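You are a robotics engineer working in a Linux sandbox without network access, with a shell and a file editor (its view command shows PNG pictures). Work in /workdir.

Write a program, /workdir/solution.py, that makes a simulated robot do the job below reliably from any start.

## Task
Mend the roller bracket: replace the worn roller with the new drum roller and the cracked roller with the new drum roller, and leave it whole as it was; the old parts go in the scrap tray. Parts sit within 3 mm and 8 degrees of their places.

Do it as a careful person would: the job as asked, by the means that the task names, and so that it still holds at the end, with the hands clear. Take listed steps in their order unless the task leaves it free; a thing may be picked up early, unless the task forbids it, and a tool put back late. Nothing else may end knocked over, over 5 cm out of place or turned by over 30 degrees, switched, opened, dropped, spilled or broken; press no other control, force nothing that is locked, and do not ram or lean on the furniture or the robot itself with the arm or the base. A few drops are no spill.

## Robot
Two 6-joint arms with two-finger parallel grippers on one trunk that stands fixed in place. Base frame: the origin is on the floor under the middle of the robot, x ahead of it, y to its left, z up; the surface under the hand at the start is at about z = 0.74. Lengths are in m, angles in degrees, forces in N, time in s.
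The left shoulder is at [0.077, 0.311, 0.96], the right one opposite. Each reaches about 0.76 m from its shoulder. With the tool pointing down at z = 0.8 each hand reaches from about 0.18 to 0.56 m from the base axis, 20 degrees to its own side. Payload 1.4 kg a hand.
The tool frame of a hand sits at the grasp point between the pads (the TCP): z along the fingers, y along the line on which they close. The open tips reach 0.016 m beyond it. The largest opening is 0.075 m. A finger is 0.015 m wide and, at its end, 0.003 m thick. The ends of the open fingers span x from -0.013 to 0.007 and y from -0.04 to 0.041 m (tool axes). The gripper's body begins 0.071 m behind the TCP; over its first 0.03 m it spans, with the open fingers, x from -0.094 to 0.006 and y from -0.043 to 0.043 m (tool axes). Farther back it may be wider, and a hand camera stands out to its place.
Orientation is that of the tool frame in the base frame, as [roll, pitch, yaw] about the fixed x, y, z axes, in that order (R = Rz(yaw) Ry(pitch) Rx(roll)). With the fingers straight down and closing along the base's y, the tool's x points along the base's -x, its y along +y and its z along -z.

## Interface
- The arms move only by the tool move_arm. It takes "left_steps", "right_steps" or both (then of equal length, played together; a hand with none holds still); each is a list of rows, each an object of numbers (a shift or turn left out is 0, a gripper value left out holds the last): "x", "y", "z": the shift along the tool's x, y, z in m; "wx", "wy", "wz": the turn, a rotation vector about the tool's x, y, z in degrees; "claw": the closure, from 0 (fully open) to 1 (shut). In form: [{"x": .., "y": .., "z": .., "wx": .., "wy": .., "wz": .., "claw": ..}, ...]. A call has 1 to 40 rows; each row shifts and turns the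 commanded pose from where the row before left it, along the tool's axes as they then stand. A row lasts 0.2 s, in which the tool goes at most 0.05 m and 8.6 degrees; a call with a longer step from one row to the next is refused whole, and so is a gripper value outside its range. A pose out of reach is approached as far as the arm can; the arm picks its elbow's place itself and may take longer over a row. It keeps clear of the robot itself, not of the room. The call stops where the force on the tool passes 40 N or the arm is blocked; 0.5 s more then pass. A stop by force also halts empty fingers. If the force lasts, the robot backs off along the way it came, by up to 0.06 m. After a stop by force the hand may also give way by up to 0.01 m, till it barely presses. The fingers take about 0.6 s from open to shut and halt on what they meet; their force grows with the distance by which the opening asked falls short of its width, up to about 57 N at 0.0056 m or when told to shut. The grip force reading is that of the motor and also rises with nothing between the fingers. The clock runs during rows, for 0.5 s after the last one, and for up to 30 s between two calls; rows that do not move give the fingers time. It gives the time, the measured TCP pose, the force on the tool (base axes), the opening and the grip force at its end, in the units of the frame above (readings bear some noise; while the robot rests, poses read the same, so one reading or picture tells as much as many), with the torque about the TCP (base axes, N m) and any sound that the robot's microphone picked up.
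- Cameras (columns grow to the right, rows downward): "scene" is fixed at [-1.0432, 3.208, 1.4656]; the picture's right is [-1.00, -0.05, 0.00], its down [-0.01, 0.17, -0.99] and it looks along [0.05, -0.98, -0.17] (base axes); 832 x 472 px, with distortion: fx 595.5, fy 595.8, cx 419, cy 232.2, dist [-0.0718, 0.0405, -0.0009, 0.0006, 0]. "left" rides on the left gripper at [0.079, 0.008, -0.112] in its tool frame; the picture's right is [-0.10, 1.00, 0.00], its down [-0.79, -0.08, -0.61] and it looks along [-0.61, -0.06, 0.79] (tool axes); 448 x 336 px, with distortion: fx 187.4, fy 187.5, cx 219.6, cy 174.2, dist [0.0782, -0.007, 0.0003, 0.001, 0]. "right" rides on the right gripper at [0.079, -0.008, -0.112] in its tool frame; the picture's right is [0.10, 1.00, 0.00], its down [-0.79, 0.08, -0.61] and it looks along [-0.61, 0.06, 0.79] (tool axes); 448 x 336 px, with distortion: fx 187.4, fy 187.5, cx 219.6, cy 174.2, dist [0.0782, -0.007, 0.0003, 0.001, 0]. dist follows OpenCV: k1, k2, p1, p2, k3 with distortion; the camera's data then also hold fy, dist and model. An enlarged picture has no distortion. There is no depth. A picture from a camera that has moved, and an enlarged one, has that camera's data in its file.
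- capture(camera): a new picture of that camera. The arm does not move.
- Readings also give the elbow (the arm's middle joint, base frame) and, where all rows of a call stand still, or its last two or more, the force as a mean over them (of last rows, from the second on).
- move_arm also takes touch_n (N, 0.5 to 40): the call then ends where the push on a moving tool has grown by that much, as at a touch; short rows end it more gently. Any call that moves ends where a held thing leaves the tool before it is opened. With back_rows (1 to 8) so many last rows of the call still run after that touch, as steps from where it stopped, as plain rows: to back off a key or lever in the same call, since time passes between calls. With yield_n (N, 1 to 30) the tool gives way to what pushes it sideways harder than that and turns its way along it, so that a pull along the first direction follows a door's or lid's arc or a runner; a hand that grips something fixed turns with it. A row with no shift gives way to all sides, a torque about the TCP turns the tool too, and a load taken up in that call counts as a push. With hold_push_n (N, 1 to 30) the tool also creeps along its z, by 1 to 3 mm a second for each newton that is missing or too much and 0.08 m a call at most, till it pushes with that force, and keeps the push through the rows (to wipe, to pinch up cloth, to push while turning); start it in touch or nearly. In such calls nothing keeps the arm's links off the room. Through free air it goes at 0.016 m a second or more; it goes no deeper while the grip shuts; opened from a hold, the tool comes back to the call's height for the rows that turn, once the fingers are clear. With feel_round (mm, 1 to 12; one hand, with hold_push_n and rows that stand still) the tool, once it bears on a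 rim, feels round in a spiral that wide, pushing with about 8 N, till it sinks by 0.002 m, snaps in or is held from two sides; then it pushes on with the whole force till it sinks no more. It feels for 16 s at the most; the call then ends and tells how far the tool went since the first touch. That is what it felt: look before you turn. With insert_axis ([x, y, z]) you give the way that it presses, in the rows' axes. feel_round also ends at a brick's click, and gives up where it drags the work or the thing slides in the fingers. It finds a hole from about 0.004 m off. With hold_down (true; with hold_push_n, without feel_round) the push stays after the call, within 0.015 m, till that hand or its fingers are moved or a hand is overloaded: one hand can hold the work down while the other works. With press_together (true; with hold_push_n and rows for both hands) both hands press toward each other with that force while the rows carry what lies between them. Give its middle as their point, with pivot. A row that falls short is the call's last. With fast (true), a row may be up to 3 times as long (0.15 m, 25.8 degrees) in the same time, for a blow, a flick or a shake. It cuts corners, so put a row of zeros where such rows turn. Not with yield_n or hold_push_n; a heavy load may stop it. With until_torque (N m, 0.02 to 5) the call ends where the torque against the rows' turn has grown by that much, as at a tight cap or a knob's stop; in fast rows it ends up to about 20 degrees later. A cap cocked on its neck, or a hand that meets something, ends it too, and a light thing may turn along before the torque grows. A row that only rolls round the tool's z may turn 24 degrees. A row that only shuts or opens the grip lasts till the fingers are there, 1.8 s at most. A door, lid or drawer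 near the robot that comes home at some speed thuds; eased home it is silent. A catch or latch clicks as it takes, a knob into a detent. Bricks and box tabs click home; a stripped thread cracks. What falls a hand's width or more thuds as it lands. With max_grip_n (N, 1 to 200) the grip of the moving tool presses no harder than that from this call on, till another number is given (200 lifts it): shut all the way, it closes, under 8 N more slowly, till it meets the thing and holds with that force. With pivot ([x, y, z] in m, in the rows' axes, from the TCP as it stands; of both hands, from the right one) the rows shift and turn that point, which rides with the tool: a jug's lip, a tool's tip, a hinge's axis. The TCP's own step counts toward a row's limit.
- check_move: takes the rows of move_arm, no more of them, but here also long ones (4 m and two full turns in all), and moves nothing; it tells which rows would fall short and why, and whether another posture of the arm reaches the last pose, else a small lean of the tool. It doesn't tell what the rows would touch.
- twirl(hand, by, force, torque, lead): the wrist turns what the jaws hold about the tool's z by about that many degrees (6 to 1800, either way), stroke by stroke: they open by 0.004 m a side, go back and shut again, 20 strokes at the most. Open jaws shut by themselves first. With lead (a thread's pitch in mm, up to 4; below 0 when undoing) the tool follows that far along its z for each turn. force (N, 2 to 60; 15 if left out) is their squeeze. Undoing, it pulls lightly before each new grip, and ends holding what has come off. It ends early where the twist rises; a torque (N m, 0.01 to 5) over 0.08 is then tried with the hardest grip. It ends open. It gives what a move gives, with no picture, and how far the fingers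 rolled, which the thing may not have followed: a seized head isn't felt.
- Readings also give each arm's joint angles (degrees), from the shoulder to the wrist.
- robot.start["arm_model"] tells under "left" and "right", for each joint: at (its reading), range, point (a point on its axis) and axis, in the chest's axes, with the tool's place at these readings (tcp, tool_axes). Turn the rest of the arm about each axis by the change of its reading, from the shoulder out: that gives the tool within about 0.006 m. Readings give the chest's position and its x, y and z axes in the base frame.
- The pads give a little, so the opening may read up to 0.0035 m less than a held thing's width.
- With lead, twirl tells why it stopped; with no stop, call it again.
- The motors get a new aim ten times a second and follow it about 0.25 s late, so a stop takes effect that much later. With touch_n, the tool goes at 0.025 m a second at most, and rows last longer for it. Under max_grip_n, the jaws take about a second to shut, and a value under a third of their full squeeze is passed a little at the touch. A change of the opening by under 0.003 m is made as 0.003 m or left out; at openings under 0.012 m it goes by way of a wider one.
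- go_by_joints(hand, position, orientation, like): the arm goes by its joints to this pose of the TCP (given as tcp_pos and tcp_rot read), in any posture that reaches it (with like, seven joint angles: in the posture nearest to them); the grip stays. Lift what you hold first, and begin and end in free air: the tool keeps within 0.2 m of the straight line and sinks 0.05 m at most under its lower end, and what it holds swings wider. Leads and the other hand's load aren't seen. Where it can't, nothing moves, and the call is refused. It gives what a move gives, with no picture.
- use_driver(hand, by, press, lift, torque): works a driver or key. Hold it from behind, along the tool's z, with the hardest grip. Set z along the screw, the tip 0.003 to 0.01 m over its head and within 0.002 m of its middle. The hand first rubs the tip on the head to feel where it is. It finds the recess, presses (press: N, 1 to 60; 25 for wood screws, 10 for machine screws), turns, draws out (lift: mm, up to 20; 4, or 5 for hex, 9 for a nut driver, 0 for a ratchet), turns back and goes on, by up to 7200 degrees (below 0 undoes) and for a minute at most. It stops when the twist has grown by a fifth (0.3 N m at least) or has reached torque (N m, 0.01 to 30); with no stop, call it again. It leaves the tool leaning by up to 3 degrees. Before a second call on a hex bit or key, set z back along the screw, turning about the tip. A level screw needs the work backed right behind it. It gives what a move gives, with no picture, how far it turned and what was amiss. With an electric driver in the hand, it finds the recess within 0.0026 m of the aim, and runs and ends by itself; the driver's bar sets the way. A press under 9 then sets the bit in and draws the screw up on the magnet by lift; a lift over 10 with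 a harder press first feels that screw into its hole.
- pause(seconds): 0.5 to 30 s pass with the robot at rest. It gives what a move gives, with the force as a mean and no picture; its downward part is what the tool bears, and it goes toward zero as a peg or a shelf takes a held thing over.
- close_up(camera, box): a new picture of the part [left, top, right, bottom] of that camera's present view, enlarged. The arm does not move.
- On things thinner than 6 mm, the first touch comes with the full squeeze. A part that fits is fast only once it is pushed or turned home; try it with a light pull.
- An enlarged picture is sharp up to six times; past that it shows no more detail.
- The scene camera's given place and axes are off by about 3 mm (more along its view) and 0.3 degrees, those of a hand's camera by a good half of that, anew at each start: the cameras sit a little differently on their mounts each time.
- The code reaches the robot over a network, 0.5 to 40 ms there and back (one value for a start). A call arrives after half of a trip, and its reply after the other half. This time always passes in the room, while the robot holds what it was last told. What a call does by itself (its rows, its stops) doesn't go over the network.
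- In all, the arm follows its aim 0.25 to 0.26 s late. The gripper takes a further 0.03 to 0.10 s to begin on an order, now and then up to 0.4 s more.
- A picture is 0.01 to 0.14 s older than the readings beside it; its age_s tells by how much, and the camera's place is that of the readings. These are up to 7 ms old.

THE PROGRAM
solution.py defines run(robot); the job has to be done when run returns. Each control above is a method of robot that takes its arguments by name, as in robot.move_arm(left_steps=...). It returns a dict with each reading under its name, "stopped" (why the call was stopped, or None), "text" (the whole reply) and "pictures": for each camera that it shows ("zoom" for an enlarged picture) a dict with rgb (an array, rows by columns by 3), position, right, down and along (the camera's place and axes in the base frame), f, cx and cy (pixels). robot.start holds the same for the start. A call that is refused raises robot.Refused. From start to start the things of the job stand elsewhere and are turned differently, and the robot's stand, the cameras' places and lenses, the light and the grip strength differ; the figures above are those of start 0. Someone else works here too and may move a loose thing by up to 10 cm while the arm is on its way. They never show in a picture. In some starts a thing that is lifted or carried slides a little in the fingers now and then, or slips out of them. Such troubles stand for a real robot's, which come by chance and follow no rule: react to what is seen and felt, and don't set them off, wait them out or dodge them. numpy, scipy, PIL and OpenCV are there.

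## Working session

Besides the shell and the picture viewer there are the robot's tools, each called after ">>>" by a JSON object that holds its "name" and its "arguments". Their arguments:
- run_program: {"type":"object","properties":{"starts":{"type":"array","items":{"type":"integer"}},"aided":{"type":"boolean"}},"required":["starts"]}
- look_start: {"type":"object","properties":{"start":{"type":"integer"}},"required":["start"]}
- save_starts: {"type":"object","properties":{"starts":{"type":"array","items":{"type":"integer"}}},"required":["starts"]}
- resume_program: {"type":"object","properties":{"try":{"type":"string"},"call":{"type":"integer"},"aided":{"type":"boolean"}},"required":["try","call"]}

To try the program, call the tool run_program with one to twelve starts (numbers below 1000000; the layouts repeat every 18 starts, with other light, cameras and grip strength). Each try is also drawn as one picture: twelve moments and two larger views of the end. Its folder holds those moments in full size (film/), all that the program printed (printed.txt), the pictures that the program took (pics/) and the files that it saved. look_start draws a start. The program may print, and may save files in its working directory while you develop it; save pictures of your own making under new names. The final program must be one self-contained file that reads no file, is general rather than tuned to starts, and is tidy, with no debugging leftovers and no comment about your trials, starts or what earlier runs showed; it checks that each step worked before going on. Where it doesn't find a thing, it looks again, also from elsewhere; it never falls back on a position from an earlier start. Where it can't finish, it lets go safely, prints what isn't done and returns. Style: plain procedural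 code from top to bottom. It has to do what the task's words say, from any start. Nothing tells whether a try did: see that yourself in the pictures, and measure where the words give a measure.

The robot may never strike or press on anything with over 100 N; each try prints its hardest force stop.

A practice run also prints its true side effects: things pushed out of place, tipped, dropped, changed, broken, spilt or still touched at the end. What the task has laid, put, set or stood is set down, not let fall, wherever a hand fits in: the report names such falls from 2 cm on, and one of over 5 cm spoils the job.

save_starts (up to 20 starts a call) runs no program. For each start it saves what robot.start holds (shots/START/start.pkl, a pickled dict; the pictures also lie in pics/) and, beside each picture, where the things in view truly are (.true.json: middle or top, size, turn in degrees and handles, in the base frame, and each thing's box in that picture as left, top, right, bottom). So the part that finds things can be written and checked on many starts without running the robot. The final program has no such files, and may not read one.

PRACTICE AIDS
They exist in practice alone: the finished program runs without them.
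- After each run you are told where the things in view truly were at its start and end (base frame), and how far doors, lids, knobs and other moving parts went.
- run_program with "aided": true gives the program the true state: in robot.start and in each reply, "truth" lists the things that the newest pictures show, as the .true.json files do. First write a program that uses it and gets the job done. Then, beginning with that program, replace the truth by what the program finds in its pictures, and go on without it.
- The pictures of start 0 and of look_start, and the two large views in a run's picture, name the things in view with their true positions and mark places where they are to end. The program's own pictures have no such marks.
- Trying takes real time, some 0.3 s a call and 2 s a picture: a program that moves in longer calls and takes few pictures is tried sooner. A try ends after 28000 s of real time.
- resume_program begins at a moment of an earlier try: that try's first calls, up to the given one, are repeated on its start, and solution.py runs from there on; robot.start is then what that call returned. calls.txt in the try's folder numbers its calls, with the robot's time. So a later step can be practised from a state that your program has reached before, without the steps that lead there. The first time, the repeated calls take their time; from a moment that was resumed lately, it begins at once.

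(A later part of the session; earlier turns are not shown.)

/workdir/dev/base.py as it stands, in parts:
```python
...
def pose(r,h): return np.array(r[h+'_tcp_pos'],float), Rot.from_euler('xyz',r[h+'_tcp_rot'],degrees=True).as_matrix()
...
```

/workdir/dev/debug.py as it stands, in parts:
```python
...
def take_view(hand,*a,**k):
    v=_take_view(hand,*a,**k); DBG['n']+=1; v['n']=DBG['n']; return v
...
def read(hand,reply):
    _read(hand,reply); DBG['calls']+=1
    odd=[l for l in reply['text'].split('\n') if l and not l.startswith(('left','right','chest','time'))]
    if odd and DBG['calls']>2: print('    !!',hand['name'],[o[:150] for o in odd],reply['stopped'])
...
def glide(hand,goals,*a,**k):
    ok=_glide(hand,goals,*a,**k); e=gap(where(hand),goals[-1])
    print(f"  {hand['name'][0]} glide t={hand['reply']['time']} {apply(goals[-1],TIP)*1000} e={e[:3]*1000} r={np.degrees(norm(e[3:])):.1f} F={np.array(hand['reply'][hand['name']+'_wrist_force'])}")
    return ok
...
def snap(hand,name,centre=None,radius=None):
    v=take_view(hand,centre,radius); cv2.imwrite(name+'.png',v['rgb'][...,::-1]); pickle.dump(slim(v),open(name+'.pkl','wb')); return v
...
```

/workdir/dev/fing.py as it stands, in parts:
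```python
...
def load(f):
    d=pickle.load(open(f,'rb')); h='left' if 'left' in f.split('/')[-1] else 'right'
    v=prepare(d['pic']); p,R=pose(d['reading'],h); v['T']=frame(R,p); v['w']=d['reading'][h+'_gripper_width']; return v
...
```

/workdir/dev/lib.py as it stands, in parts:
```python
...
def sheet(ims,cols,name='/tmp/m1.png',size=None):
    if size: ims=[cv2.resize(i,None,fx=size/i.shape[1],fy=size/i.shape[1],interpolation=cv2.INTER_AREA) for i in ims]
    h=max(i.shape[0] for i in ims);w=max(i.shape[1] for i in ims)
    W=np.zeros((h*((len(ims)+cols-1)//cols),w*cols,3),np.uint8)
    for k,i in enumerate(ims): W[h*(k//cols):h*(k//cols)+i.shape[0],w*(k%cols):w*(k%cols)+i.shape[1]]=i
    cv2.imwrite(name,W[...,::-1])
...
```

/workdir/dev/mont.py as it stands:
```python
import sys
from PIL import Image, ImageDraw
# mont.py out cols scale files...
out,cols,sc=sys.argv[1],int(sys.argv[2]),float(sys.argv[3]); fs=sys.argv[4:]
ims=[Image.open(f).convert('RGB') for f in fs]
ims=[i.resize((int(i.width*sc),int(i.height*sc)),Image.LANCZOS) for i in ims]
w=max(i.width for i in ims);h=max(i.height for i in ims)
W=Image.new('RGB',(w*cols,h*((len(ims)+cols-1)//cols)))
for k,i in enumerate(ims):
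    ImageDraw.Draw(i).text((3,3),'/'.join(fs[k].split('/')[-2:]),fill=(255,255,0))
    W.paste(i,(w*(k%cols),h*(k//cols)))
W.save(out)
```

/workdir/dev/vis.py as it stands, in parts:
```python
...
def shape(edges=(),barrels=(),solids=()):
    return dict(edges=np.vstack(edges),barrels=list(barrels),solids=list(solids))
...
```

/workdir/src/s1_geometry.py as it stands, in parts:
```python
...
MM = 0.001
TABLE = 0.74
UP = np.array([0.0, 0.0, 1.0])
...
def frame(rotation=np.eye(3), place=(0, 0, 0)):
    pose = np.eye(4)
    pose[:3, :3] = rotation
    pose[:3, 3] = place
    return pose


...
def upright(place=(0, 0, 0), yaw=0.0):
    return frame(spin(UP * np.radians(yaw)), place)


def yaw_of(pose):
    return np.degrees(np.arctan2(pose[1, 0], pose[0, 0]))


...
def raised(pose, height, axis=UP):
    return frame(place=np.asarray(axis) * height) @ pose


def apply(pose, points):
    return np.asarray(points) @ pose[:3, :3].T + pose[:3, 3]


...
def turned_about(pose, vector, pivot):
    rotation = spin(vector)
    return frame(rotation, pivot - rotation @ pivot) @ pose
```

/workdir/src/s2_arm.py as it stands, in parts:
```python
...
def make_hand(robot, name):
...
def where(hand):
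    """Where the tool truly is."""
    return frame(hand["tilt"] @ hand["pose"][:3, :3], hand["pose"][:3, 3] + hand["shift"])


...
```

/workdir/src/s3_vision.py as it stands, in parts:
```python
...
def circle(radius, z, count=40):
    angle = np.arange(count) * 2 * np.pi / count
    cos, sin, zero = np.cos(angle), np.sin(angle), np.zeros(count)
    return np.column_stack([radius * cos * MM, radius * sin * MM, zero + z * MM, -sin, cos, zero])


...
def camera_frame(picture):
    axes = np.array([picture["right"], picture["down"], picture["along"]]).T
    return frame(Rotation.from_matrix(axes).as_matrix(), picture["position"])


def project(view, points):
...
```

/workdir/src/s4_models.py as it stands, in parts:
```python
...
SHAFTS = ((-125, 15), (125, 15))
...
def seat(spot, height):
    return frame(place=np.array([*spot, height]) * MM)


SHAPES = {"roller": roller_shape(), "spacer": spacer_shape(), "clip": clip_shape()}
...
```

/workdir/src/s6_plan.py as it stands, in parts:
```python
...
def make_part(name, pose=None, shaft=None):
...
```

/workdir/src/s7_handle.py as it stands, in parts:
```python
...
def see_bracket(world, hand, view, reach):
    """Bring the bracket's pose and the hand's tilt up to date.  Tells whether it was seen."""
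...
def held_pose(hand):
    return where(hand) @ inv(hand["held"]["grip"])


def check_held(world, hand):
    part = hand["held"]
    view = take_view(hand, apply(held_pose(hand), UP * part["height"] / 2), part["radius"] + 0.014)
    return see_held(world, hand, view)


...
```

```bash
cd /workdir; cat src/s7_handle.py dev/debug.py dev/x2.py dev/mk.sh
```

```text
# ------------------------------------------------------------------------------------ looking

def adopt(hand, pose, height, level):
    """Take a fitted pose of something that stands upright at this height: its lean and its rise
    are errors of the hand's readings.  Gives the thing's pose."""
    if level:
        turn = np.cross(pose[:3, 2], UP)
        pose = turned_about(pose, turn, where(hand)[:3, 3])
        hand["tilt"] = spin(turn) @ hand["tilt"]
    hand["shift"] = hand["shift"] + UP * (height - pose[2, 3])
    return upright((*pose[:2, 3], height), yaw_of(pose))


def screens_in(world, hand, view, part=None):
    """The solids in the view that may hide the part (or, with no part, the bracket)."""
    screens = list(view["screens"])
    for other in world["hands"].values():
        if other is not hand and norm(where(other)[:3, 3] - where(hand)[:3, 3]) < 0.3:
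            screens += [solid(apply(where(other), corners)) for corners in gripper_corners(other["width"])]
    others = [(other, other["pose"]) for other in loose_parts(world) if other is not part]
    if hand["held"] is not None and hand["held"] is not part:
        others.append((hand["held"], view["tool"] @ inv(hand["held"]["grip"])))
    for other, pose in others:
        screens += placed(SHAPES[other["kind"]], pose)["solids"]
    return screens


def see_bracket(world, hand, view, reach):
    """Bring the bracket's pose and the hand's tilt up to date.  Tells whether it was seen."""
    shape, prior = bracket_shape(world), world["bracket"]
    screens = screens_in(world, hand, view)
    starts = [prior] + sweep(view, shape, [prior], reach, 7, 3)
    pose, score = best_fit(view, shape, starts, (8, 8, 6, 1.5, 1.5, 3), screens, (6, 4, 3, 2, 1.5, 1.2))
    if score < 0.36:
        return False
    world["bracket"] = adopt(hand, pose, TABLE, True)
    aim_view(hand, view)
    return True


def see_loose(world, hand, part, view, reach):
    """Bring a loose part's pose up to date.  Tells whether it was seen."""
    shape, prior = SHAPES[part["kind"]], part["pose"]
    big = part["kind"] == "roller"
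    turns = (-12, 0, 12) if part["kind"] == "clip" else (0,)
    starts = [prior] + sweep(view, shape, [prior @ upright(yaw=yaw) for yaw in turns], reach, 7, 3)
    leeway = (8, 8, 6, 1.2, 1.2, 0.1) if big else (6, 6, 2.5, 0.5, 0.5, 12 if len(turns) > 1 else 0.1)
    pose, score = best_fit(view, shape, starts, leeway, screens_in(world, hand, view, part), (6, 4, 3, 2, 1.5, 1.2))
    if score < 0.42:
        return False
    part["pose"] = adopt(hand, pose, prior[2, 3], big)
    return True


def see_held(world, hand, view):
    """Bring up to date how the part sits in the fingers.  Tells whether it was seen there."""
    part = hand["held"]
    shape, tool = SHAPES[part["kind"]], view["tool"]
    prior = tool @ inv(part["grip"])
    ahead = np.cross(tool[:3, 1], prior[:3, 2])
    own = frame(np.column_stack([ahead, np.cross(prior[:3, 2], ahead), prior[:3, 2]]), prior[:3, 3])
    starts = [own @ frame(place=(x * MM, 0, z * MM)) for x, z in ((0, 0), (3, 0), (-3, 0), (0, -3), (0, 3))]
    shape = placed(shape, inv(own) @ prior)
    pose, score = best_fit(view, shape, starts, (3, 1, 2, 1, 4, 3 if part["kind"] == "clip" else 0.1),
                           view["screens"], (5, 3, 2, 1.5, 1.2))
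    if score < 0.42:
        return False
    part["grip"] = inv(pose @ inv(own) @ prior) @ tool
    return True


def look(world, hand, part, reach):
    """Look closely at a part where it is believed to be."""
    pose = pose_of(world, part)
    if part["on_bracket"] is not None:
        centre = np.array([*pose[:2, 3], TABLE + 0.035])
        return see_bracket(world, hand, take_view(hand, centre, 0.075), reach)
    view = take_view(hand, apply(pose, UP * part["height"] / 2), part["radius"] + reach + 0.008)
    return see_loose(world, hand, part, view, reach)


# ------------------------------------------------------------------------------------ handling

def over_shaft(world, part):
    """How far a part has to rise to be clear of its shaft."""
    return 0 if part["on_bracket"] is None else SHAFT_TOP * MM - part["on_bracket"][2, 3]


def recall(hand, part):
    """Go back to the correction of the readings that held where the hand last met this part."""
    hand["tilt"], hand["shift"] = part["known"].get(hand["name"], (hand["tilt"], hand["shift"]))


def grasp(world, hand, part, grip):
    """Close the fingers on a part.  Tells whether they hold it."""
    over = max(part["height"], over_shaft(world, part)) - part["above"]
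    jaws(hand, part["opening"])
    recall(hand, part)
    travel(world, hand, raised(pose_of(world, part) @ grip, over + 0.035))
    if not look(world, hand, part, 0.03):
        return False
    glide(hand, [raised(pose_of(world, part) @ grip, over + rise) for rise in (0.02, 0.008)], 0.008)
    if not look(world, hand, part, 0.008):
        return False
    settle(hand, raised(pose_of(world, part) @ grip, over + 0.008), (0.002, 0.004))
    glide(hand, [raised(pose_of(world, part) @ grip, -0.0005)], 0.005, free=False)
    look(world, hand, part, 0.005)
    settle(hand, pose_of(world, part) @ grip, (0.0016, 0.0014), tries=5)
    part["grip"] = inv(pose_of(world, part)) @ where(hand)
    jaws(hand, 0)
    return abs(hand["width"] - part["width"] + 0.001) < 0.0035


def let_go(hand, part, rise):
    jaws(hand, part["opening"])
    hand["held"] = None
    glide(hand, [raised(where(hand), rise)], 0.01)


def lift(world, hand, part):
    """Draw a gripped part straight up, clear of its shaft if it is on one."""
    rise = over_shaft(world, part) + 0.018
    glide(hand, [raised(where(hand), rise)], 0.005, free=False)
    part.update(pose=None, on_bracket=None, known={})
    hand["held"] = part


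def pull_off(world, hand, helper, clip, grip):
    """Pull a clip off its shaft while the helper holds the bracket down by the idler pulley."""
    pulley = make_part("idler pulley")
    pulley["on_bracket"] = seat(IDLER, SEATS["roller"])
    if not grasp(world, helper, pulley, plan_steadying(world, helper, pulley, pose_of(world, clip) @ grip)):
        raise Trouble("no hold on the idler")
    steady = helper["joints"]
    bear(helper, steady, np.linspace(0, -32, 9)[1:])
    if not grasp(world, hand, clip, grip):
        raise Trouble("no hold on the clip")
    joints, start = hand["joints"], where(hand)
    for force in range(8, 42, 3):
        bear(hand, joints, [force - 1.5, force], rest=1)
        if where(hand)[2, 3] - start[2, 3] > 0.014 + 0.00025 * force:
            break
    clip.update(pose=None, on_bracket=None, known={})
    hand["held"] = clip
    glide(hand, [raised(start, max(0.04, where(hand)[2, 3] - start[2, 3]))])
    bear(helper, steady, np.linspace(-32, 0, 7)[1:])
    let_go(helper, pulley, 0.07)
    park(world, helper)


def held_pose(hand):
    return where(hand) @ inv(hand["held"]["grip"])


def check_held(world, hand):
    part = hand["held"]
    view = take_view(hand, apply(held_pose(hand), UP * part["height"] / 2), part["radius"] + 0.014)
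    return see_held(world, hand, view)


def touch_down(hand, goal, deepest):
    """Lower the tool along the upright line through goal till it meets something."""
    glide(hand, [goal], 0.005, free=False)
    while where(hand)[2, 3] > goal[2, 3] - deepest:
        height = where(hand)[2, 3]
        glide(hand, [raised(goal, height - 0.006 - goal[2, 3])], 0.003, free=False)
        if height - where(hand)[2, 3] < 0.002:
            return True
    return False


def set_down(world, hand, pose):
    """Stand the held part at pose and let go of it."""
    part = hand["held"]
    travel(world, hand, raised(pose @ part["grip"], 0.025))
    touch_down(hand, raised(pose @ part["grip"], 0.002), 0.025)
    jaws(hand, 0)
    part["pose"] = adopt(hand, held_pose(hand), pose[2, 3], False)
    part["known"] = {hand["name"]: (hand["tilt"], hand["shift"])}
    let_go(hand, part, part["height"] + 0.02)


def fit_on(world, hand, shaft):
    """Put the held part on a shaft."""
    part = hand["held"]
    home = seat(SHAFTS[shaft], SEATS[part["kind"]])
    pose = best_setting(world, hand, part, part["grip"], world["bracket"] @ home, True)[1]
    home = inv(world["bracket"]) @ pose
    entry = SHAFT_TOP * MM - home[2, 3]

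    def goal(height):
        pose = raised(world["bracket"] @ home, height)
        return pose @ part["grip"]

    def see(reach):
        centre = apply(world["bracket"] @ home, UP * (entry - 0.02))
        view = take_view(hand, centre, 0.08)
        return see_bracket(world, hand, view, reach) and check_held(world, hand)

    travel(world, hand, goal(entry + 0.028))
    see(0.03)
    glide(hand, [goal(entry + 0.016), goal(entry + 0.006)], 0.005)
    see(0.008)
    settle(hand, goal(entry + 0.005), (0.0007, 0.003), inv(part["grip"])[:3, 3])
    glide(hand, [goal(entry - 0.009)], 0.002, free=False)
    touch_down(hand, goal(0), 0.01)
    if part["kind"] == "clip":
        joints = hand["joints"]
        for force in range(6, 36, 4):
            bear(hand, joints, [2 - force, -force])
        bear(hand, joints, np.linspace(-34, 0, 7))
    height = held_pose(hand)[2, 3] - (world["bracket"] @ home)[2, 3]
    part.update(on_bracket=home, pose=None, known={})
    let_go(hand, part, entry + 0.02)
    return height


import pickle,time
np.set_printoptions(suppress=True,precision=1,linewidth=200)
DBG=dict(n=0,truth=None,calls=0,t0=time.time())
def overlay(v,items,screens,sc=1.5):
    im=cv2.resize(v['rgb'],None,fx=sc,fy=sc,interpolation=cv2.INTER_CUBIC)
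    im=(255*(im/255.)**0.8).astype(np.uint8)
    for (sh,T),col in zip(items,[(0,255,0),(255,0,255)]):
        _,uv,n=seen_edges(v,sh,T,screens)
        for u in uv: cv2.circle(im,tuple(np.round(((u+0.5)*sc-0.5)*8).astype(int)),6,col,-1,cv2.LINE_AA,3)
    return im
def slim(v): return {k:x for k,x in v.items() if k not in('tone','tensor','maps','im')}
_take_view=take_view
def take_view(hand,*a,**k):
    v=_take_view(hand,*a,**k); DBG['n']+=1; v['n']=DBG['n']; return v
_best_fit=best_fit
def best_fit(view,shape,starts,leeway,screens,*a):
    pose,score=_best_fit(view,shape,starts,leeway,screens,*a)
    who=sys._getframe(1).f_code.co_name
    if pose is not None and who.startswith(('see_','search_part')):
        e=gap(pose,starts[0]); k=len(seen_edges(view,shape,pose,screens)[0])
        print(f"    v{view['n']} {who} {score:.2f}/{k} d={e[:3]*1000} r={np.degrees(e[3:])}")
        cv2.imwrite(f"v{view['n']:03d}_{who[4:]}.jpg",overlay(view,[(shape,pose)],screens)[...,::-1])
        pickle.dump(dict(view=slim(view),shape=shape,starts=starts,pose=pose,leeway=leeway,screens=screens,truth=DBG['truth']),open(f"v{view['n']:03d}_{who[4:]}.pkl",'wb'))
    return pose,score
import sys
_read=read
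def read(hand,reply):
    _read(hand,reply); DBG['calls']+=1
    odd=[l for l in reply['text'].split('\n') if l and not l.startswith(('left','right','chest','time'))]
    if odd and DBG['calls']>2: print('    !!',hand['name'],[o[:150] for o in odd],reply['stopped'])
_glide=glide
def glide(hand,goals,*a,**k):
    ok=_glide(hand,goals,*a,**k); e=gap(where(hand),goals[-1])
    print(f"  {hand['name'][0]} glide t={hand['reply']['time']} {apply(goals[-1],TIP)*1000} e={e[:3]*1000} r={np.degrees(norm(e[3:])):.1f} F={np.array(hand['reply'][hand['name']+'_wrist_force'])}")
    return ok
_settle=settle
def settle(hand,goal,within,point=TIP,**k):
    n=DBG['calls']; e0=apply(where(hand),point)-apply(goal,point); ok=_settle(hand,goal,within,point,**k)
    print(f"  {hand['name'][0]} settle {DBG['calls']-n} {e0*1000} -> {(apply(where(hand),point)-apply(goal,point))*1000} r={np.degrees(gap(where(hand),goal)[3:])} {ok}")
    return ok
_jaws=jaws
def jaws(hand,opening,*a,**k):
    p=where(hand); _jaws(hand,opening,*a,**k); print(f"  {hand['name'][0]} jaws {opening*1000:.0f} -> {hand['width']*1000:.1f} f={hand['reply'][hand['name']+'_gripper_force']} moved={gap(where(hand),p)[:3]*1000}")
def snap(hand,name,centre=None,radius=None):
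    v=take_view(hand,centre,radius); cv2.imwrite(name+'.png',v['rgb'][...,::-1]); pickle.dump(slim(v),open(name+'.pkl','wb')); return v
def truth(hand,*names):
    r=hand['robot'].capture(camera=hand['name'])
    for t in r.get('truth',[]):
        if any(n in t['name'] for n in names): print('   T',t['name'],t.get('centre'),t.get('yaw'),t.get('tilt'))

_bear=bear
def bear(hand,joints,forces,*a,**k):
    p=forward(hand,joints)[0]; ok=_bear(hand,joints,forces,*a,**k); e=gap(hand['pose'],p); r=hand['reply']
    F=lambda n:np.array(r.get(n+'_mean force',r[n+'_wrist_force']))
    print(f"  {hand['name'][0]} bear {forces[-1]} d={e[:3]*1000} r={np.degrees(e[3:])} L={F('left')} R={F('right')} w={hand['width']*1000:.1f}")
    return ok
def make_world(robot):
    W=dict(hands={n:make_hand(robot,n) for n in('left','right')},bracket=None,tray=None,bare=None)
    W['parts']=[make_part(n,shaft=s) for s in(0,1) for n in('clip','spacer','old roller')]
    return W
def run(robot):
    W=make_world(robot); survey(W); L=W['hands']['left']; R=W['hands']['right']
    clip,spacer,old=W['parts'][:3]; new=W['parts'][6]
    def say(x): print('#',x,DBG['calls'],round(time.time()-DBG['t0']))
    def ctr(): return apply(W['bracket'],np.array([*SHAFTS[0],45])*MM)
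    say('pull'); pull_off(W,L,R,clip,plan_grip(W,L,clip)[1]); check_held(W,L); snap(L,'s_clipoff',ctr(),0.05); truth(L,'bracket','clip')
    say('park clip'); set_down(W,L,choose_spot(W,L,clip,clip['grip'])); truth(L,'clip'); print(clip['pose'][:3,3]*1000)
    for p in(spacer,old):
        say('take '+p['name']); print(grasp(W,L,p,plan_grip(W,L,p)[1])); lift(W,L,p); check_held(W,L); snap(L,'s_off'+p['kind'],ctr(),0.05)
        say('park'); set_down(W,L,choose_spot(W,L,p,p['grip'],R if p is old else None)); truth(L,'spacer' if p is spacer else 'worn'); print(p['pose'][:3,3]*1000)
    for p in(new,spacer,clip):
        say('take '+p['name']); print(grasp(W,L,p,plan_grip(W,L,p,W['bracket']@seat(SHAFTS[0],SEATS[p['kind']]),True)[1])); lift(W,L,p); check_held(W,L)
        say('fit'); print('height',fit_on(W,L,0)*1000); snap(L,'s_on'+p['kind'],ctr(),0.05); truth(L,{'roller':'drum'}.get(p['kind'],p['kind']))
    say('end')
#!/bin/bash
cd /workdir; cat src/s[1-9]*.py dev/debug.py "$@" > solution.py; python3 -m py_compile solution.py
```

```bash
cd /workdir/runs/014_start0; wc printed.txt; grep -n '^#' printed.txt; sed -n '/# pull/,/# park clip/p' printed.txt | cut -c1-190; tail -42 printed.txt | cut -c1-190
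```

```text
  217  2520 14020 printed.txt
13:# pull 14 31
55:# park clip 38 266
66:# take spacer 44 278
80:# park 52 303
92:# take old roller 59 317
106:# park 66 342
115:# take new roller 72 355
129:# fit 79 369
145:# take spacer 89 409
159:# fit 96 421
177:# take clip 107 458
191:# fit 116 472
217:# end 133 605
# pull 14 31
  r jaws 68 -> 67.9 f=0.1 moved=[-0.6  0.1  0.4]
  r glide t=39.0 [456.   44.3 849. ] e=[-2.6 -0.8 -2.2] r=0.5 F=[-5.5 -4.5 -1. ]
    v11 see_bracket 0.71/564 d=[-2.9 12.4  4.5] r=[ 1.2 -1.7 -0.8]
  r glide t=40.9 [449.7  54.5 822. ] e=[-1.4  0.6 -0.6] r=0.9 F=[ 0.  -0.4  3.2]
    v12 see_bracket 0.67/648 d=[ 0.2 -0.6  0.4] r=[-0.1 -0.1 -0.5]
  r settle 0 [-1.7  1.1 -0.9] -> [-1.7  1.1 -0.9] r=[0.2 0.4 1.2] True
  r glide t=43.9 [449.8  54.2 774.5] e=[-0.8  1.1 -0.5] r=0.3 F=[0.9 0.8 2.8]
    v13 see_bracket 0.57/584 d=[-0.7  0.1 -0.1] r=[-0.1  0.1 -0.1]
  r settle 0 [-0.2  1.  -0.9] -> [-0.2  1.  -0.9] r=[0.3 0.1 0.2] True
  r jaws 0 -> 48.8 f=57.2 moved=[ 1.  -0.1  0.5]
  r bear -32.0 d=[ -9.3  -7.3 -14.2] r=[-1.9  2.   0.3] L=[-4.1 -3.6 -2.8] R=[-0.4  1.  27.1] w=48.8
  l jaws 46 -> 46.0 f=0.0 moved=[ 0.6 -0.5  0.7]
  l glide t=54.4 [517.6 168.4 849. ] e=[-2.9 -1.8  0.3] r=0.3 F=[-7.8  2.7 -0.7]
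    v14 see_bracket 0.75/319 d=[ 9.7 -7.6  2.9] r=[-0.5 -1.6  1.1]
  l glide t=56.2 [521.8 162.8 822. ] e=[-0.1  0.6  2.7] r=0.1 F=[ 1.5 -0.4  2.6]
    v15 see_bracket 0.72/324 d=[ 0.1 -0.1  0.4] r=[-0.   0.  -0.2]
  l settle 0 [-0.5  0.8  2.4] -> [-0.5  0.8  2.4] r=[ 0.1 -0.   0.3] True
  l glide t=58.1 [522.2 162.6 804.5] e=[0.6 0.3 1.3] r=0.2 F=[-0.5  0.1  3.4]
    v16 see_bracket 0.70/321 d=[-0.5 -0.4  0.3] r=[-0.2  0.3 -0. ]
  l settle 0 [0.7 0.5 1.2] -> [0.7 0.5 1.2] r=[ 0.  -0.3  0.2] True
  l jaws 0 -> 26.0 f=57.0 moved=[ 0.   0.8 -0.3]
  l bear 8 d=[1.  1.  1.8] r=[-0.  -0.3 -0. ] L=[-1.7  0.6 -4. ] R=[-1.2  2.5 28.6] w=26.0
  l bear 11 d=[1.5 0.8 2.9] r=[ 0.  -0.4 -0. ] L=[-1.5  0.8 -3.5] R=[-0.8  1.7 26.9] w=26.0
  l bear 14 d=[1.6 1.  3.4] r=[ 0.  -0.5 -0.1] L=[-0.8 -0.5 -6.6] R=[-1.1  0.9 28.2] w=25.8
  l bear 17 d=[2.2 1.6 4.5] r=[ 0.1 -0.6 -0.2] L=[ 1.9  0.1 -9.8] R=[-0.6  0.5 30. ] w=25.8
  l bear 20 d=[2.4 1.1 5.2] r=[ 0.2 -0.7 -0.3] L=[ -1.2   0.4 -10.4] R=[-1.6 -0.1 28.6] w=25.8
  l bear 23 d=[2.7 1.1 6.1] r=[ 0.2 -0.8 -0.4] L=[ -0.1  -0.4 -13.7] R=[-1.3  0.6 28.7] w=25.8
  l bear 26 d=[3.2 1.7 6.8] r=[ 0.2 -0.9 -0.4] L=[ -1.2   0.8 -16.2] R=[-1.  -0.1 28.8] w=25.8
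    !! left ['heard: pop'] None
  l bear 29 d=[ 60.7 -14.3 124.2] r=[ -5.2 -19.8  -0. ] L=[-0.6 -0.5  0.1] R=[-0.1  2.2 29.2] w=25.8
  l glide t=70.7 [522.9 163.7 930.1] e=[-0.1 -1.6  0.9] r=0.6 F=[-9.1  3.2 -3.6]
  r bear 0.0 d=[ 0.9 -1.2 -0. ] r=[ 0.   0.1 -0.1] L=[-8.9  3.4 -3.3] R=[0.1 0.4 1.8] w=48.8
  r jaws 68 -> 67.8 f=0.0 moved=[-0.2  0.2  0. ]
  r glide t=76.7 [450.7  54.3 844.6] e=[-0.8 -1.  -0.4] r=0.1 F=[-0.3 -0.6 -3.3]
  r glide t=82.1 [ 280. -470.  970.] e=[0.4 0.  0.3] r=0.4 F=[-4.1  3.9 -3.3]
    v17 see_held 0.65/72 d=[ 1.6  0.8 -0.2] r=[ 0.4 -1.4  1.3]
   T roller bracket [0.468, 0.048, 0.777] -107.0 0
   T roller clip [0.521, 0.161, 0.932] -106.0 0
   T roller clip [0.456, 0.051, 0.807] -107.0 0
   T roller clip [0.448, -0.077, 0.807] -107.0 0
   T roller bracket leaflet [0.734, -0.011, 0.873] -88.0 0
# park clip 38 266
   T brass spacer [0.445, -0.076, 0.798] -107.0 0
# take clip 107 458
  l jaws 46 -> 46.6 f=0.1 moved=[-0.7  0.1 -1.4]
  l glide t=214.9 [417.8 204.4 784. ] e=[-0.3  1.  -0.3] r=0.4 F=[ 5.  -1.2 -1.4]
    v47 see_loose 0.75/94 d=[1.2 2.4 3.1] r=[-0.  -0.   0.5]
  l glide t=216.6 [419.  206.8 757. ] e=[-1.7 -2.  -0.6] r=0.3 F=[-0.1 -0.1  2.9]
    v48 see_loose 0.65/96 d=[-1.9 -0.9 -1.7] r=[ 0. -0.  0.]
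  l settle 0 [ 0.2 -1.1  1.1] -> [ 0.2 -1.1  1.1] r=[-0.   0.2 -0.3] True
  l glide t=218.5 [417.1 205.9 741.5] e=[ 0.  -0.7  2.2] r=0.1 F=[-0.4 -0.7  2.6]
    v49 see_loose 0.63/96 d=[ 0.4  0.6 -0.2] r=[-0.   0.2  0.1]
  l settle 3 [-0.3 -1.3  1.9] -> [-0.2 -0.4  0.2] r=[ 0.3 -0.  -0.1] True
  l jaws 0 -> 26.0 f=56.5 moved=[ 0.1 -1.7  1. ]
True
  l glide t=225.4 [417.3 204.3 761.2] e=[ 4.1 -1.5  4.5] r=0.8 F=[ 1.1 -1.  -3.3]
    v50 see_held 0.67/73 d=[ 1.6 -1.2 -1.5] r=[ 0.  -1.8  0.7]
# fit 116 472
  l glide t=228.2 [520.  162.5 845.9] e=[ 7.4 -0.6  2. ] r=1.2 F=[-0.2  2.5  1.1]
    v51 see_bracket 0.76/304 d=[-0.5  1.   1. ] r=[ 0.1 -0.1  0. ]
    v52 see_held 0.72/72 d=[ 0.3  0.3 -0.5] r=[ 0.2  0.3 -0.1]
  l glide t=230.6 [519.  163.  824.4] e=[ 0.2 -1.5  0.6] r=0.2 F=[ 0.5 -0.5  2.3]
    v53 see_bracket 0.76/252 d=[ 0.6 -0.6 -0.8] r=[-0.  -0.1  0. ]
    v54 see_held 0.66/72 d=[-0.4 -0.3  0.8] r=[-0.   0.3  0. ]
  l settle 1 [-0.7 -1.3  3.2] -> [-0.3  0.3  0.5] r=[0.4 0.2 0.2] True
  l glide t=234.4 [519.8 162.8 808.5] e=[-0.2 -0.1  6.4] r=0.3 F=[ 0.2 -0.9 10. ]
  l glide t=235.5 [519.8 162.8 806.5] e=[-0.4 -0.4  8.3] r=0.2 F=[ 1.6 -0.7 10.8]
  l glide t=236.9 [519.8 162.8 808.8] e=[-0.2  0.3  6. ] r=0.2 F=[-1.7 -0.3 11.3]
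  l bear -6 d=[-0.9 -0.4  0.4] r=[ 0.1  0.1 -0.2] L=[-0.4 -0.1  5.5] R=[-3.7  3.3 -3.5] w=25.8
  l bear -10 d=[-1.1 -1.  -0.5] r=[ 0.   0.2 -0.2] L=[ 0.9 -0.2  8.9] R=[-3.6  3.1 -3.2] w=25.8
  l bear -14 d=[-1.5 -1.4 -1.5] r=[ 0.1  0.3 -0.2] L=[ 0.4 -0.2 13.4] R=[-3.5  3.2 -3.4] w=25.8
  l bear -18 d=[-1.7 -1.  -2.8] r=[ 0.1  0.4 -0.1] L=[ 0.3  0.2 16.6] R=[-3.3  3.3 -3.1] w=25.8
  l bear -22 d=[-2.8 -1.1 -4. ] r=[ 0.1  0.6 -0.2] L=[ 0.3 -0.1 20.6] R=[-3.   3.6 -3. ] w=25.8
  l bear -26 d=[-4.  -1.1 -5.6] r=[ 0.2  1.  -0.3] L=[-2.   0.6 23.4] R=[-3.6  3.1 -3.4] w=25.6
  l bear -30 d=[-5.9 -1.3 -8.4] r=[ 0.3  1.4 -0.3] L=[-0.8  0.2 26.4] R=[-3.4  3.3 -3.4] w=25.6
  l bear -34 d=[ -7.3  -0.6 -13.3] r=[ 0.5  2.  -0.4] L=[ 1.  -0.5 28.4] R=[-3.7  3.3 -3.2] w=25.6
  l bear 0.0 d=[-0.3 -0.5  2. ] r=[ 0.2 -0.2 -0.1] L=[-0.7  0.3  1.2] R=[-3.5  3.3 -3.3] w=25.6
  l jaws 46 -> 45.7 f=0.1 moved=[-0.3 -0.7  0. ]
  l glide t=253.2 [519.1 161.9 847.8] e=[-2.2  1.1 -0.1] r=0.7 F=[-0.4  0.8 -2.8]
height 10.32039390166406
   T roller clip [0.512, 0.162, 0.815] -108.0 48
   T roller clip [0.456, 0.051, 0.807] -107.0 0
   T roller clip [0.448, -0.077, 0.807] -107.0 0
# end 133 605
```

```bash
cd /workdir/runs/014_start0; python3 ../../dev/mont.py /tmp/m.png 3 0.7 v050_held.jpg v053_bracket.jpg v054_held.jpg s_clipoff.png s_offspacer.png s_onclip.png; python3 -c "
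from PIL import Image; print(Image.open('/tmp/m.png').size)"
```

```text
(1410, 700)
```

View /tmp/m.png

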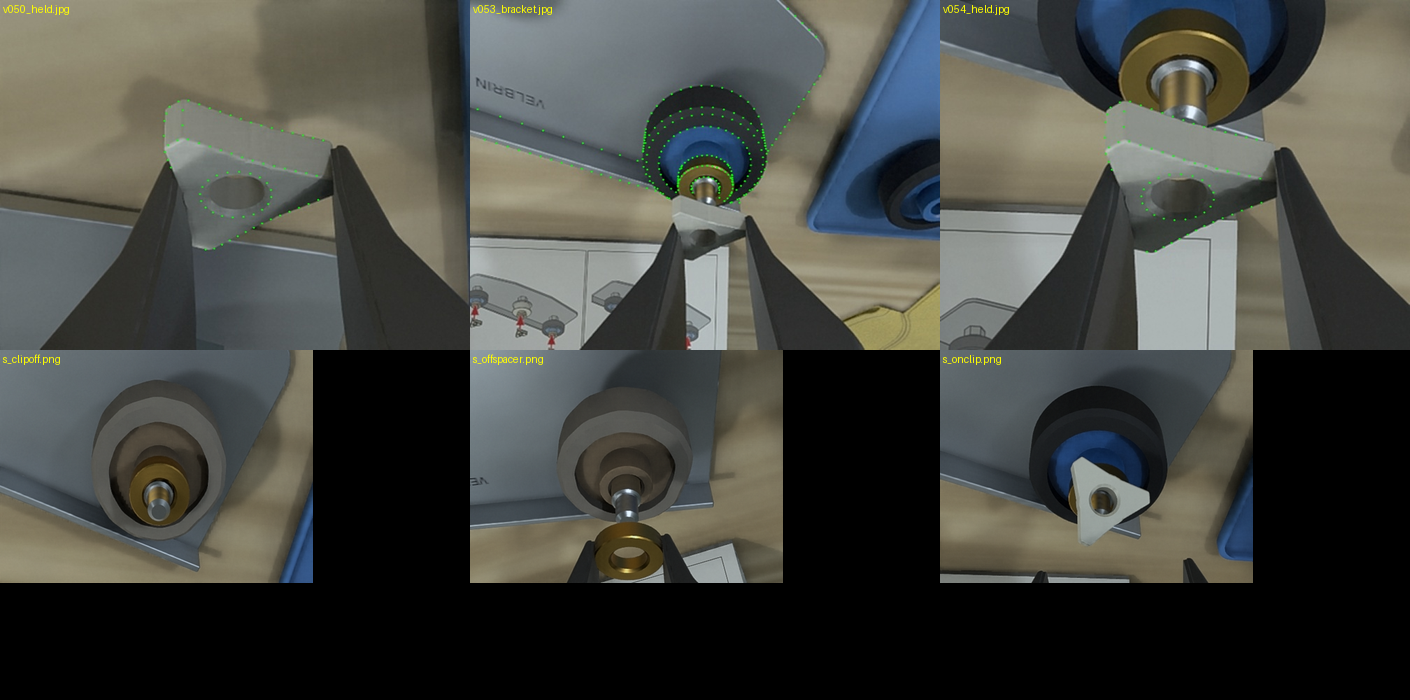

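```bash
cd /workdir; cat dev/lib.py | head -60; cd runs/014_start0; python3 -c "
import cv2,pickle,numpy as np
ims=[]
for f,box in (('s_clipoff',None),('s_offspacer',None),('s_offroller',None),('s_onroller',None),('v052_held',None),('v054_held',None)):
    d=pickle.load(open(f+'.pkl','rb')); v=d.get('view',d); im=v['rgb']; print(f,im.shape)
    ims.append(im)
"; ls pics | tail -20
```

```text
import pickle,glob,time,sys
exec(''.join(open(f).read() for f in sorted(glob.glob('/workdir/src/s[1-7]*.py'))))
np.set_printoptions(suppress=True,precision=2,linewidth=200)
LAY=pickle.load(open('/workdir/dev/layouts.pkl','rb'))
def overlay(v,items,sc=2,screens=None):
    im=cv2.resize(v['rgb'],None,fx=sc,fy=sc,interpolation=cv2.INTER_CUBIC)
    im=(255*(im/255.)**0.8).astype(np.uint8)
    for (sh,T),col in zip(items,[(0,255,0),(255,0,255),(255,255,0),(0,255,255)]*3):
        _,uv,n=seen_edges(v,sh,T,v['screens'] if screens is None else screens)
        for u in uv: cv2.circle(im,tuple(np.round(((u+0.5)*sc-0.5)*8).astype(int)),6,col,-1,cv2.LINE_AA,3)
    return im
def sheet(ims,cols,name='/tmp/m1.png',size=None):
    if size: ims=[cv2.resize(i,None,fx=size/i.shape[1],fy=size/i.shape[1],interpolation=cv2.INTER_AREA) for i in ims]
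    h=max(i.shape[0] for i in ims);w=max(i.shape[1] for i in ims)
    W=np.zeros((h*((len(ims)+cols-1)//cols),w*cols,3),np.uint8)
    for k,i in enumerate(ims): W[h*(k//cols):h*(k//cols)+i.shape[0],w*(k%cols):w*(k%cols)+i.shape[1]]=i
    cv2.imwrite(name,W[...,::-1])
def load_survey(d):
    S=pickle.load(open(d+'/survey.pkl','rb'))
    class R: start=S['start']
    H={n:make_hand(R,n) for n in('left','right')}
    V={n:[] for n in H}
    for n,v in S['views']: V[n].append(aim_view(H[n],make_view(v)))
    return H,V,LAY[int(d.split('start')[1])%18]
s_clipoff (333, 448, 3)
s_offspacer (333, 448, 3)
s_offroller (333, 448, 3)
s_onroller (333, 448, 3)
v052_held (333, 448, 3)
v054_held (333, 448, 3)
188_zoom.json
188_zoom.png
190_zoom.json
190_zoom.png
192_zoom.json
192_zoom.png
199_zoom.json
199_zoom.png
201_zoom.json
201_zoom.png
202_zoom.json
202_zoom.png
204_zoom.json
204_zoom.png
205_zoom.json
205_zoom.png
223_zoom.json
223_zoom.png
224_left.json
224_left.png
```

```bash
cd /workdir; cat > /tmp/a.py <<'E'
exec(open('dev/lib.py').read())
d='runs/014_start0/'
ims=[]
for f,c,r in (('s_clipoff',(227,200),55),('s_offspacer',(222,215),55),('s_offroller',(224,190),75),('s_onroller',(224,200),55),('v052_held',(224,140),110),('v054_held',(224,140),90)):
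    D=pickle.load(open(d+f+'.pkl','rb')); v=D.get('view',D); im=v['rgb']
    im=im[max(c[1]-r,0):c[1]+r,c[0]-r:c[0]+r]
    im=cv2.resize(im,(480,480),interpolation=cv2.INTER_CUBIC); im=(255*(im/255.)**0.7).astype(np.uint8)
    ims.append(im); print(f,v['f'])
sheet(ims,3)
E
python3 /tmp/a.py
```

```text
s_clipoff 752.8
s_offspacer 593.6
s_offroller 600.4
s_onroller 597.7
v052_held 815.3
v054_held 815.3
```

View /tmp/m1.png

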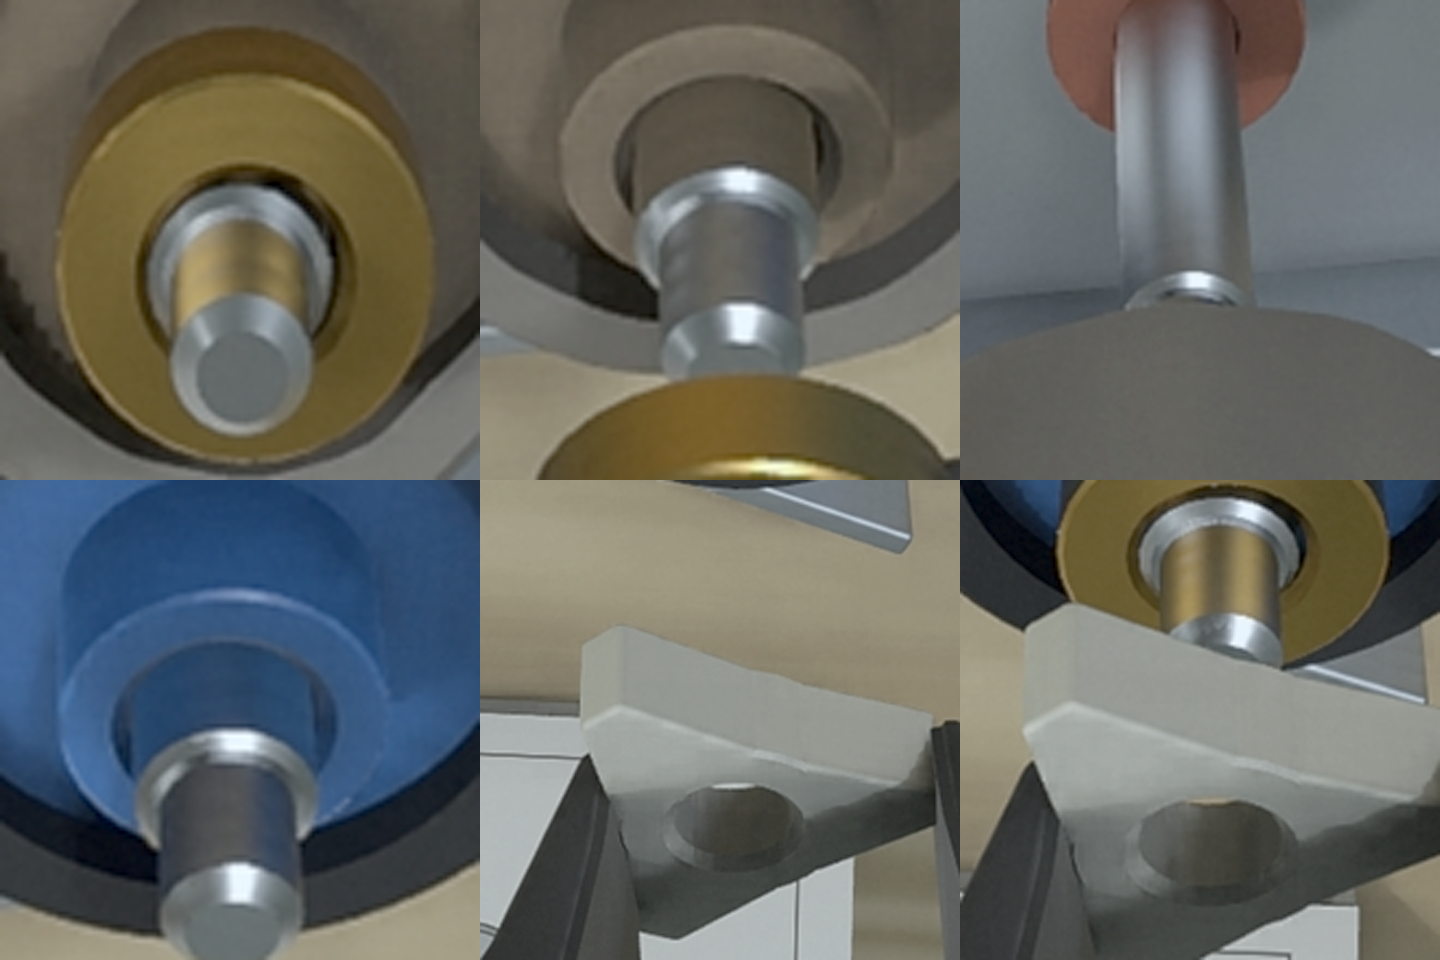

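```bash
cd /workdir/runs/014_start0; tail -28 calls.txt | cut -c1-170; head -5 calls.txt | cut -c1-200; python3 - <<'E'
import pickle,numpy as np
np.set_printoptions(suppress=True,precision=4)
D=pickle.load(open('v054_held.pkl','rb')); print(D.keys(), D['view'].keys()); print(D['pose'])
D=pickle.load(open('v053_bracket.pkl','rb')); print(D['pose'])
E
```

```text
166 221.0 s move_arm
167 222.1 s move_arm
168 223.8 s move_arm
169 225.4 s move_arm
170 225.4 s close_up
171 228.2 s move_arm
172 228.3 s close_up
173 228.6 s close_up
174 230.6 s move_arm
175 230.6 s close_up
176 230.8 s close_up
177 232.1 s move_arm
178 234.4 s move_arm
179 235.5 s move_arm
180 236.9 s move_arm
181 238.2 s move_arm
182 239.5 s move_arm
183 240.9 s move_arm
184 242.2 s move_arm
185 243.5 s move_arm
186 244.9 s move_arm
187 246.2 s move_arm
188 247.6 s move_arm
189 249.9 s move_arm
190 251.6 s move_arm
191 253.2 s move_arm
192 253.2 s close_up
193 253.2 s capture
1 1.8 s move_arm
2 4.3 s move_arm
3 6.2 s move_arm
4 6.2 s close_up
5 6.4 s capture
dict_keys(['view', 'shape', 'starts', 'pose', 'leeway', 'screens', 'truth']) dict_keys(['position', 'right', 'down', 'along', 'f', 'cx', 'cy', 'age_s', 'rgb', 'knee', 'read', 'width', 'tool', 'frame', 'gripper', 'screens', 'n'])
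[[ 0.9821 -0.1882  0.0073  0.525 ]
 [ 0.1882  0.9821  0.0024  0.1583]
 [-0.0076 -0.001   1.      0.8222]
 [ 0.      0.      0.      1.    ]]
[[-0.3193  0.9476 -0.0018  0.4717]
 [-0.9476 -0.3193  0.0005  0.0459]
 [-0.0001  0.0019  1.      0.7392]
 [ 0.      0.      0.      1.    ]]
```

```bash
cd /workdir; cat > /tmp/a.py <<'E'
exec(open('dev/lib.py').read())
d='runs/014_start0/'
def rect(v,pose,z,R=20,sc=12):
    t=(np.arange(-R*sc,R*sc)+0.5)/sc
    X,Y=np.meshgrid(t,t)
    P=apply(pose,np.stack([X,-Y,0*X+z],-1)*MM)
    uv=project(v,P).astype(np.float32)
    im=cv2.remap(v['rgb'],uv[...,0],uv[...,1],cv2.INTER_CUBIC); im=(255*(im/255.)**0.8).astype(np.uint8)
    return im
def ring(im,rs,sc=12):
    c=im.shape[0]/2-0.5
    for r in rs:
        for a in np.arange(24)*np.pi/12: cv2.circle(im,(int(round((c+r*sc*np.cos(a))*8)),int(round((c+r*sc*np.sin(a))*8))),6,(0,255,0),-1,cv2.LINE_AA,3)
    return im
ims=[]
for f in ('v054_held','v050_held','v049_loose'):
    D=pickle.load(open(d+f+'.pkl','rb')); v=D['view']
    ims.append(ring(rect(v,D['pose'],8.8),(4.5,5.5)))
for f in ('v016_bracket','v021_bracket'):
    D=pickle.load(open(d+f+'.pkl','rb')); v=D['view']
    ims.append(ring(rect(v,D['pose']@seat(SHAFTS[0],0),71.8 if '16' in f else 74),(4.5,5.5) if '16' in f else (2.6,4)))
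ims.append(ring(rect(v,D['pose']@seat(SHAFTS[0],0),62),(4,6,12.3)))
sheet(ims,3)
E
python3 /tmp/a.py
```

```text
(no output)
```

View /tmp/m1.png

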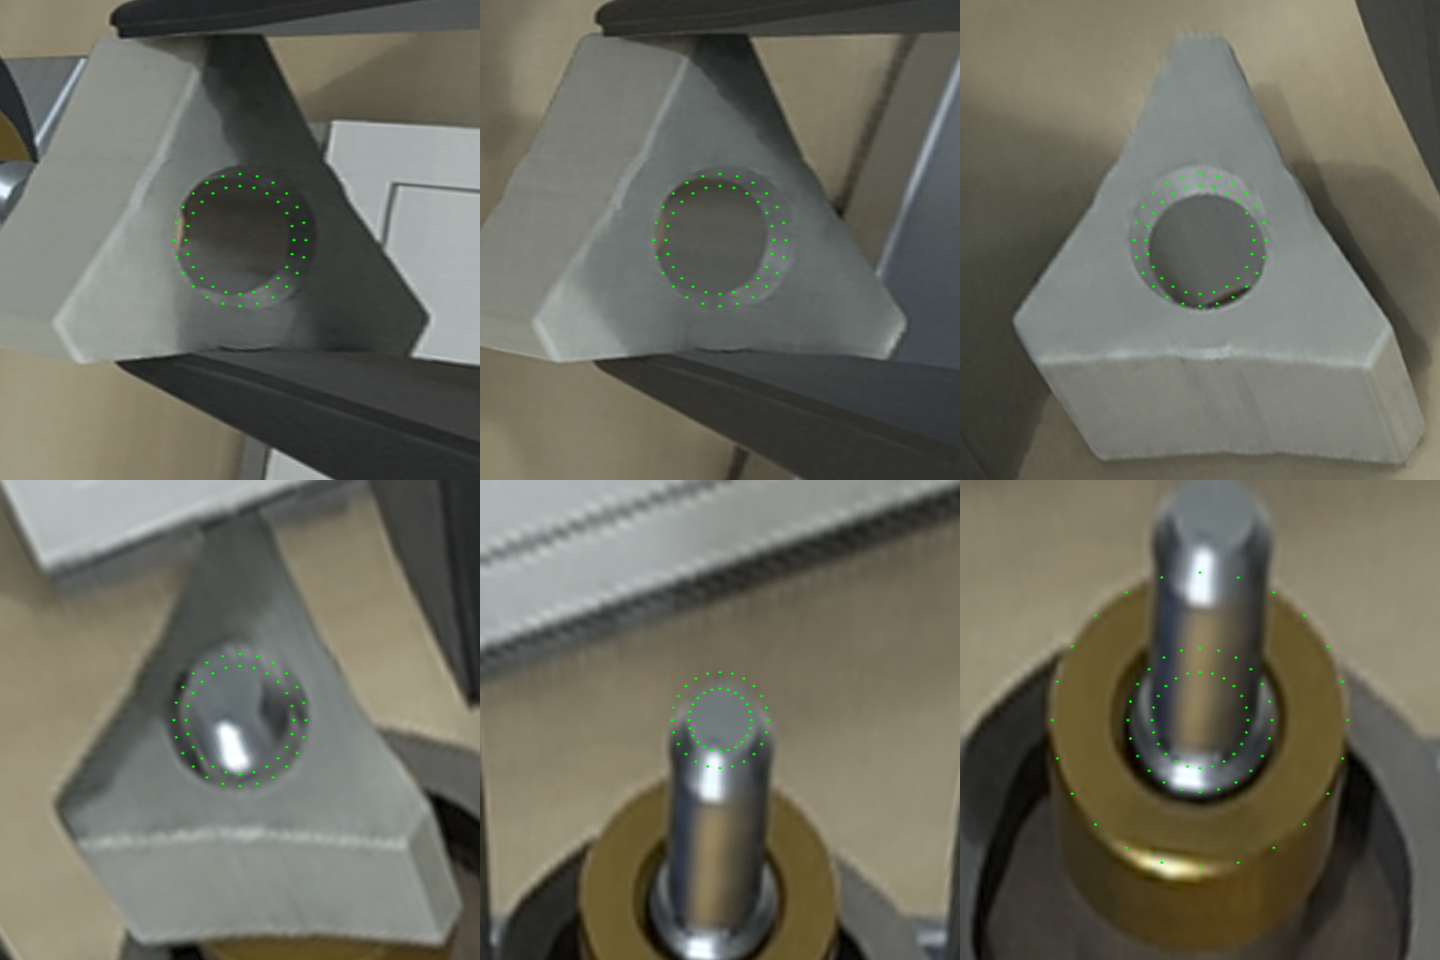

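```bash
cd /workdir; cat > dev/r14.py <<'E'
def restore14(robot):
    S=pickle.load(open('/workdir/shots/0/start.pkl','rb')); now=robot.start
    class R: start=S
    W=dict(hands={n:make_hand(R,n) for n in('left','right')},tray=None,bare=None)
    for h in W['hands'].values():
        h['robot']=robot; read(h,now); h['aim']=h['pose']
    W['parts']=[make_part(n,shaft=s) for s in(0,1) for n in('clip','spacer','old roller')]
    d='/workdir/runs/014_start0/'
    B=pickle.load(open(d+'v053_bracket.pkl','rb')); C=pickle.load(open(d+'v054_held.pkl','rb')); v=C['view']
    L=W['hands']['left']
    L['tilt']=v['tool'][:3,:3]@v['read'][:3,:3].T; L['shift']=v['tool'][:3,3]-v['read'][:3,3]
    L['mount']=-(inv(v['tool'])@v['frame']@inv(camera_frame(v))@v['read'])[:3,3]
    tool=B['view']['tool']; pose=turned_about(B['pose'],np.cross(B['pose'][:3,2],UP),tool[:3,3])
    W['bracket']=upright((*pose[:2,3],TABLE),yaw_of(pose))
    clip=W['parts'][0]; clip.update(on_bracket=None,pose=None); L['held']=clip
    # the held fit is of a re-placed shape: recover the clip's own frame
    e0=SHAPES['clip']['edges'][:,:3]; e1=apply(C['pose'],C['shape']['edges'][:,:3])
    Rm=Rotation.align_vectors(e1-e1.mean(0),e0-e0.mean(0))[0].as_matrix()
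    clip['grip']=inv(frame(Rm,e1.mean(0)-Rm@e0.mean(0)))@v['tool']
    return W,L,clip
E
cat > dev/x3.py <<'E'
def run(robot):
    print(robot.start.keys())
    W,L,clip=restore14(robot)
    print('mount',L['mount']*1000)
    home=W['bracket']@seat(SHAFTS[0],63)
    def rel(tag):
        p=held_pose(L); print('#',tag,(p[:3,3]-home[:3,3])*1000,'tilt',np.degrees(p[:2,2]),'F',L['reply']['left_wrist_force'])
    def see(tag):
        v=take_view(L,apply(home,UP*-0.005),0.06); see_bracket(W,L,v,0.004); check_held(W,L); home[:]=W['bracket']@seat(SHAFTS[0],63); rel(tag)
        snap(L,'s_'+tag,apply(home,UP*0.008),0.02)
    def tr():
        r=robot.capture(camera='left')
        for t in r['truth']:
            if 'clip' in t['name'] and t['centre'][1]>0.1: print('   T',t)
    rel('start'); see('a'); tr()
    down=-where(L)[2,:3]
    j=L['joints']
    glide(L,[raised(where(L),-0.008)],0.002,free=False); rel('lowered'); see('b'); tr()
    r=robot.move_arm(left_steps=[{'x':0.0}]*5,hold_push_n=18,feel_round=3,insert_axis=[float(x) for x in down]); read(L,r); print(r['text'][-600:]); L['aim']=L['pose']
    rel('felt'); see('c'); tr()
E
dev/mk.sh dev/r14.py dev/x3.py; grep -n "def make_world" dev/*.py
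```

```text
dev/x1.py:1:def make_world(robot):
dev/x2.py:1:def make_world(robot):
```

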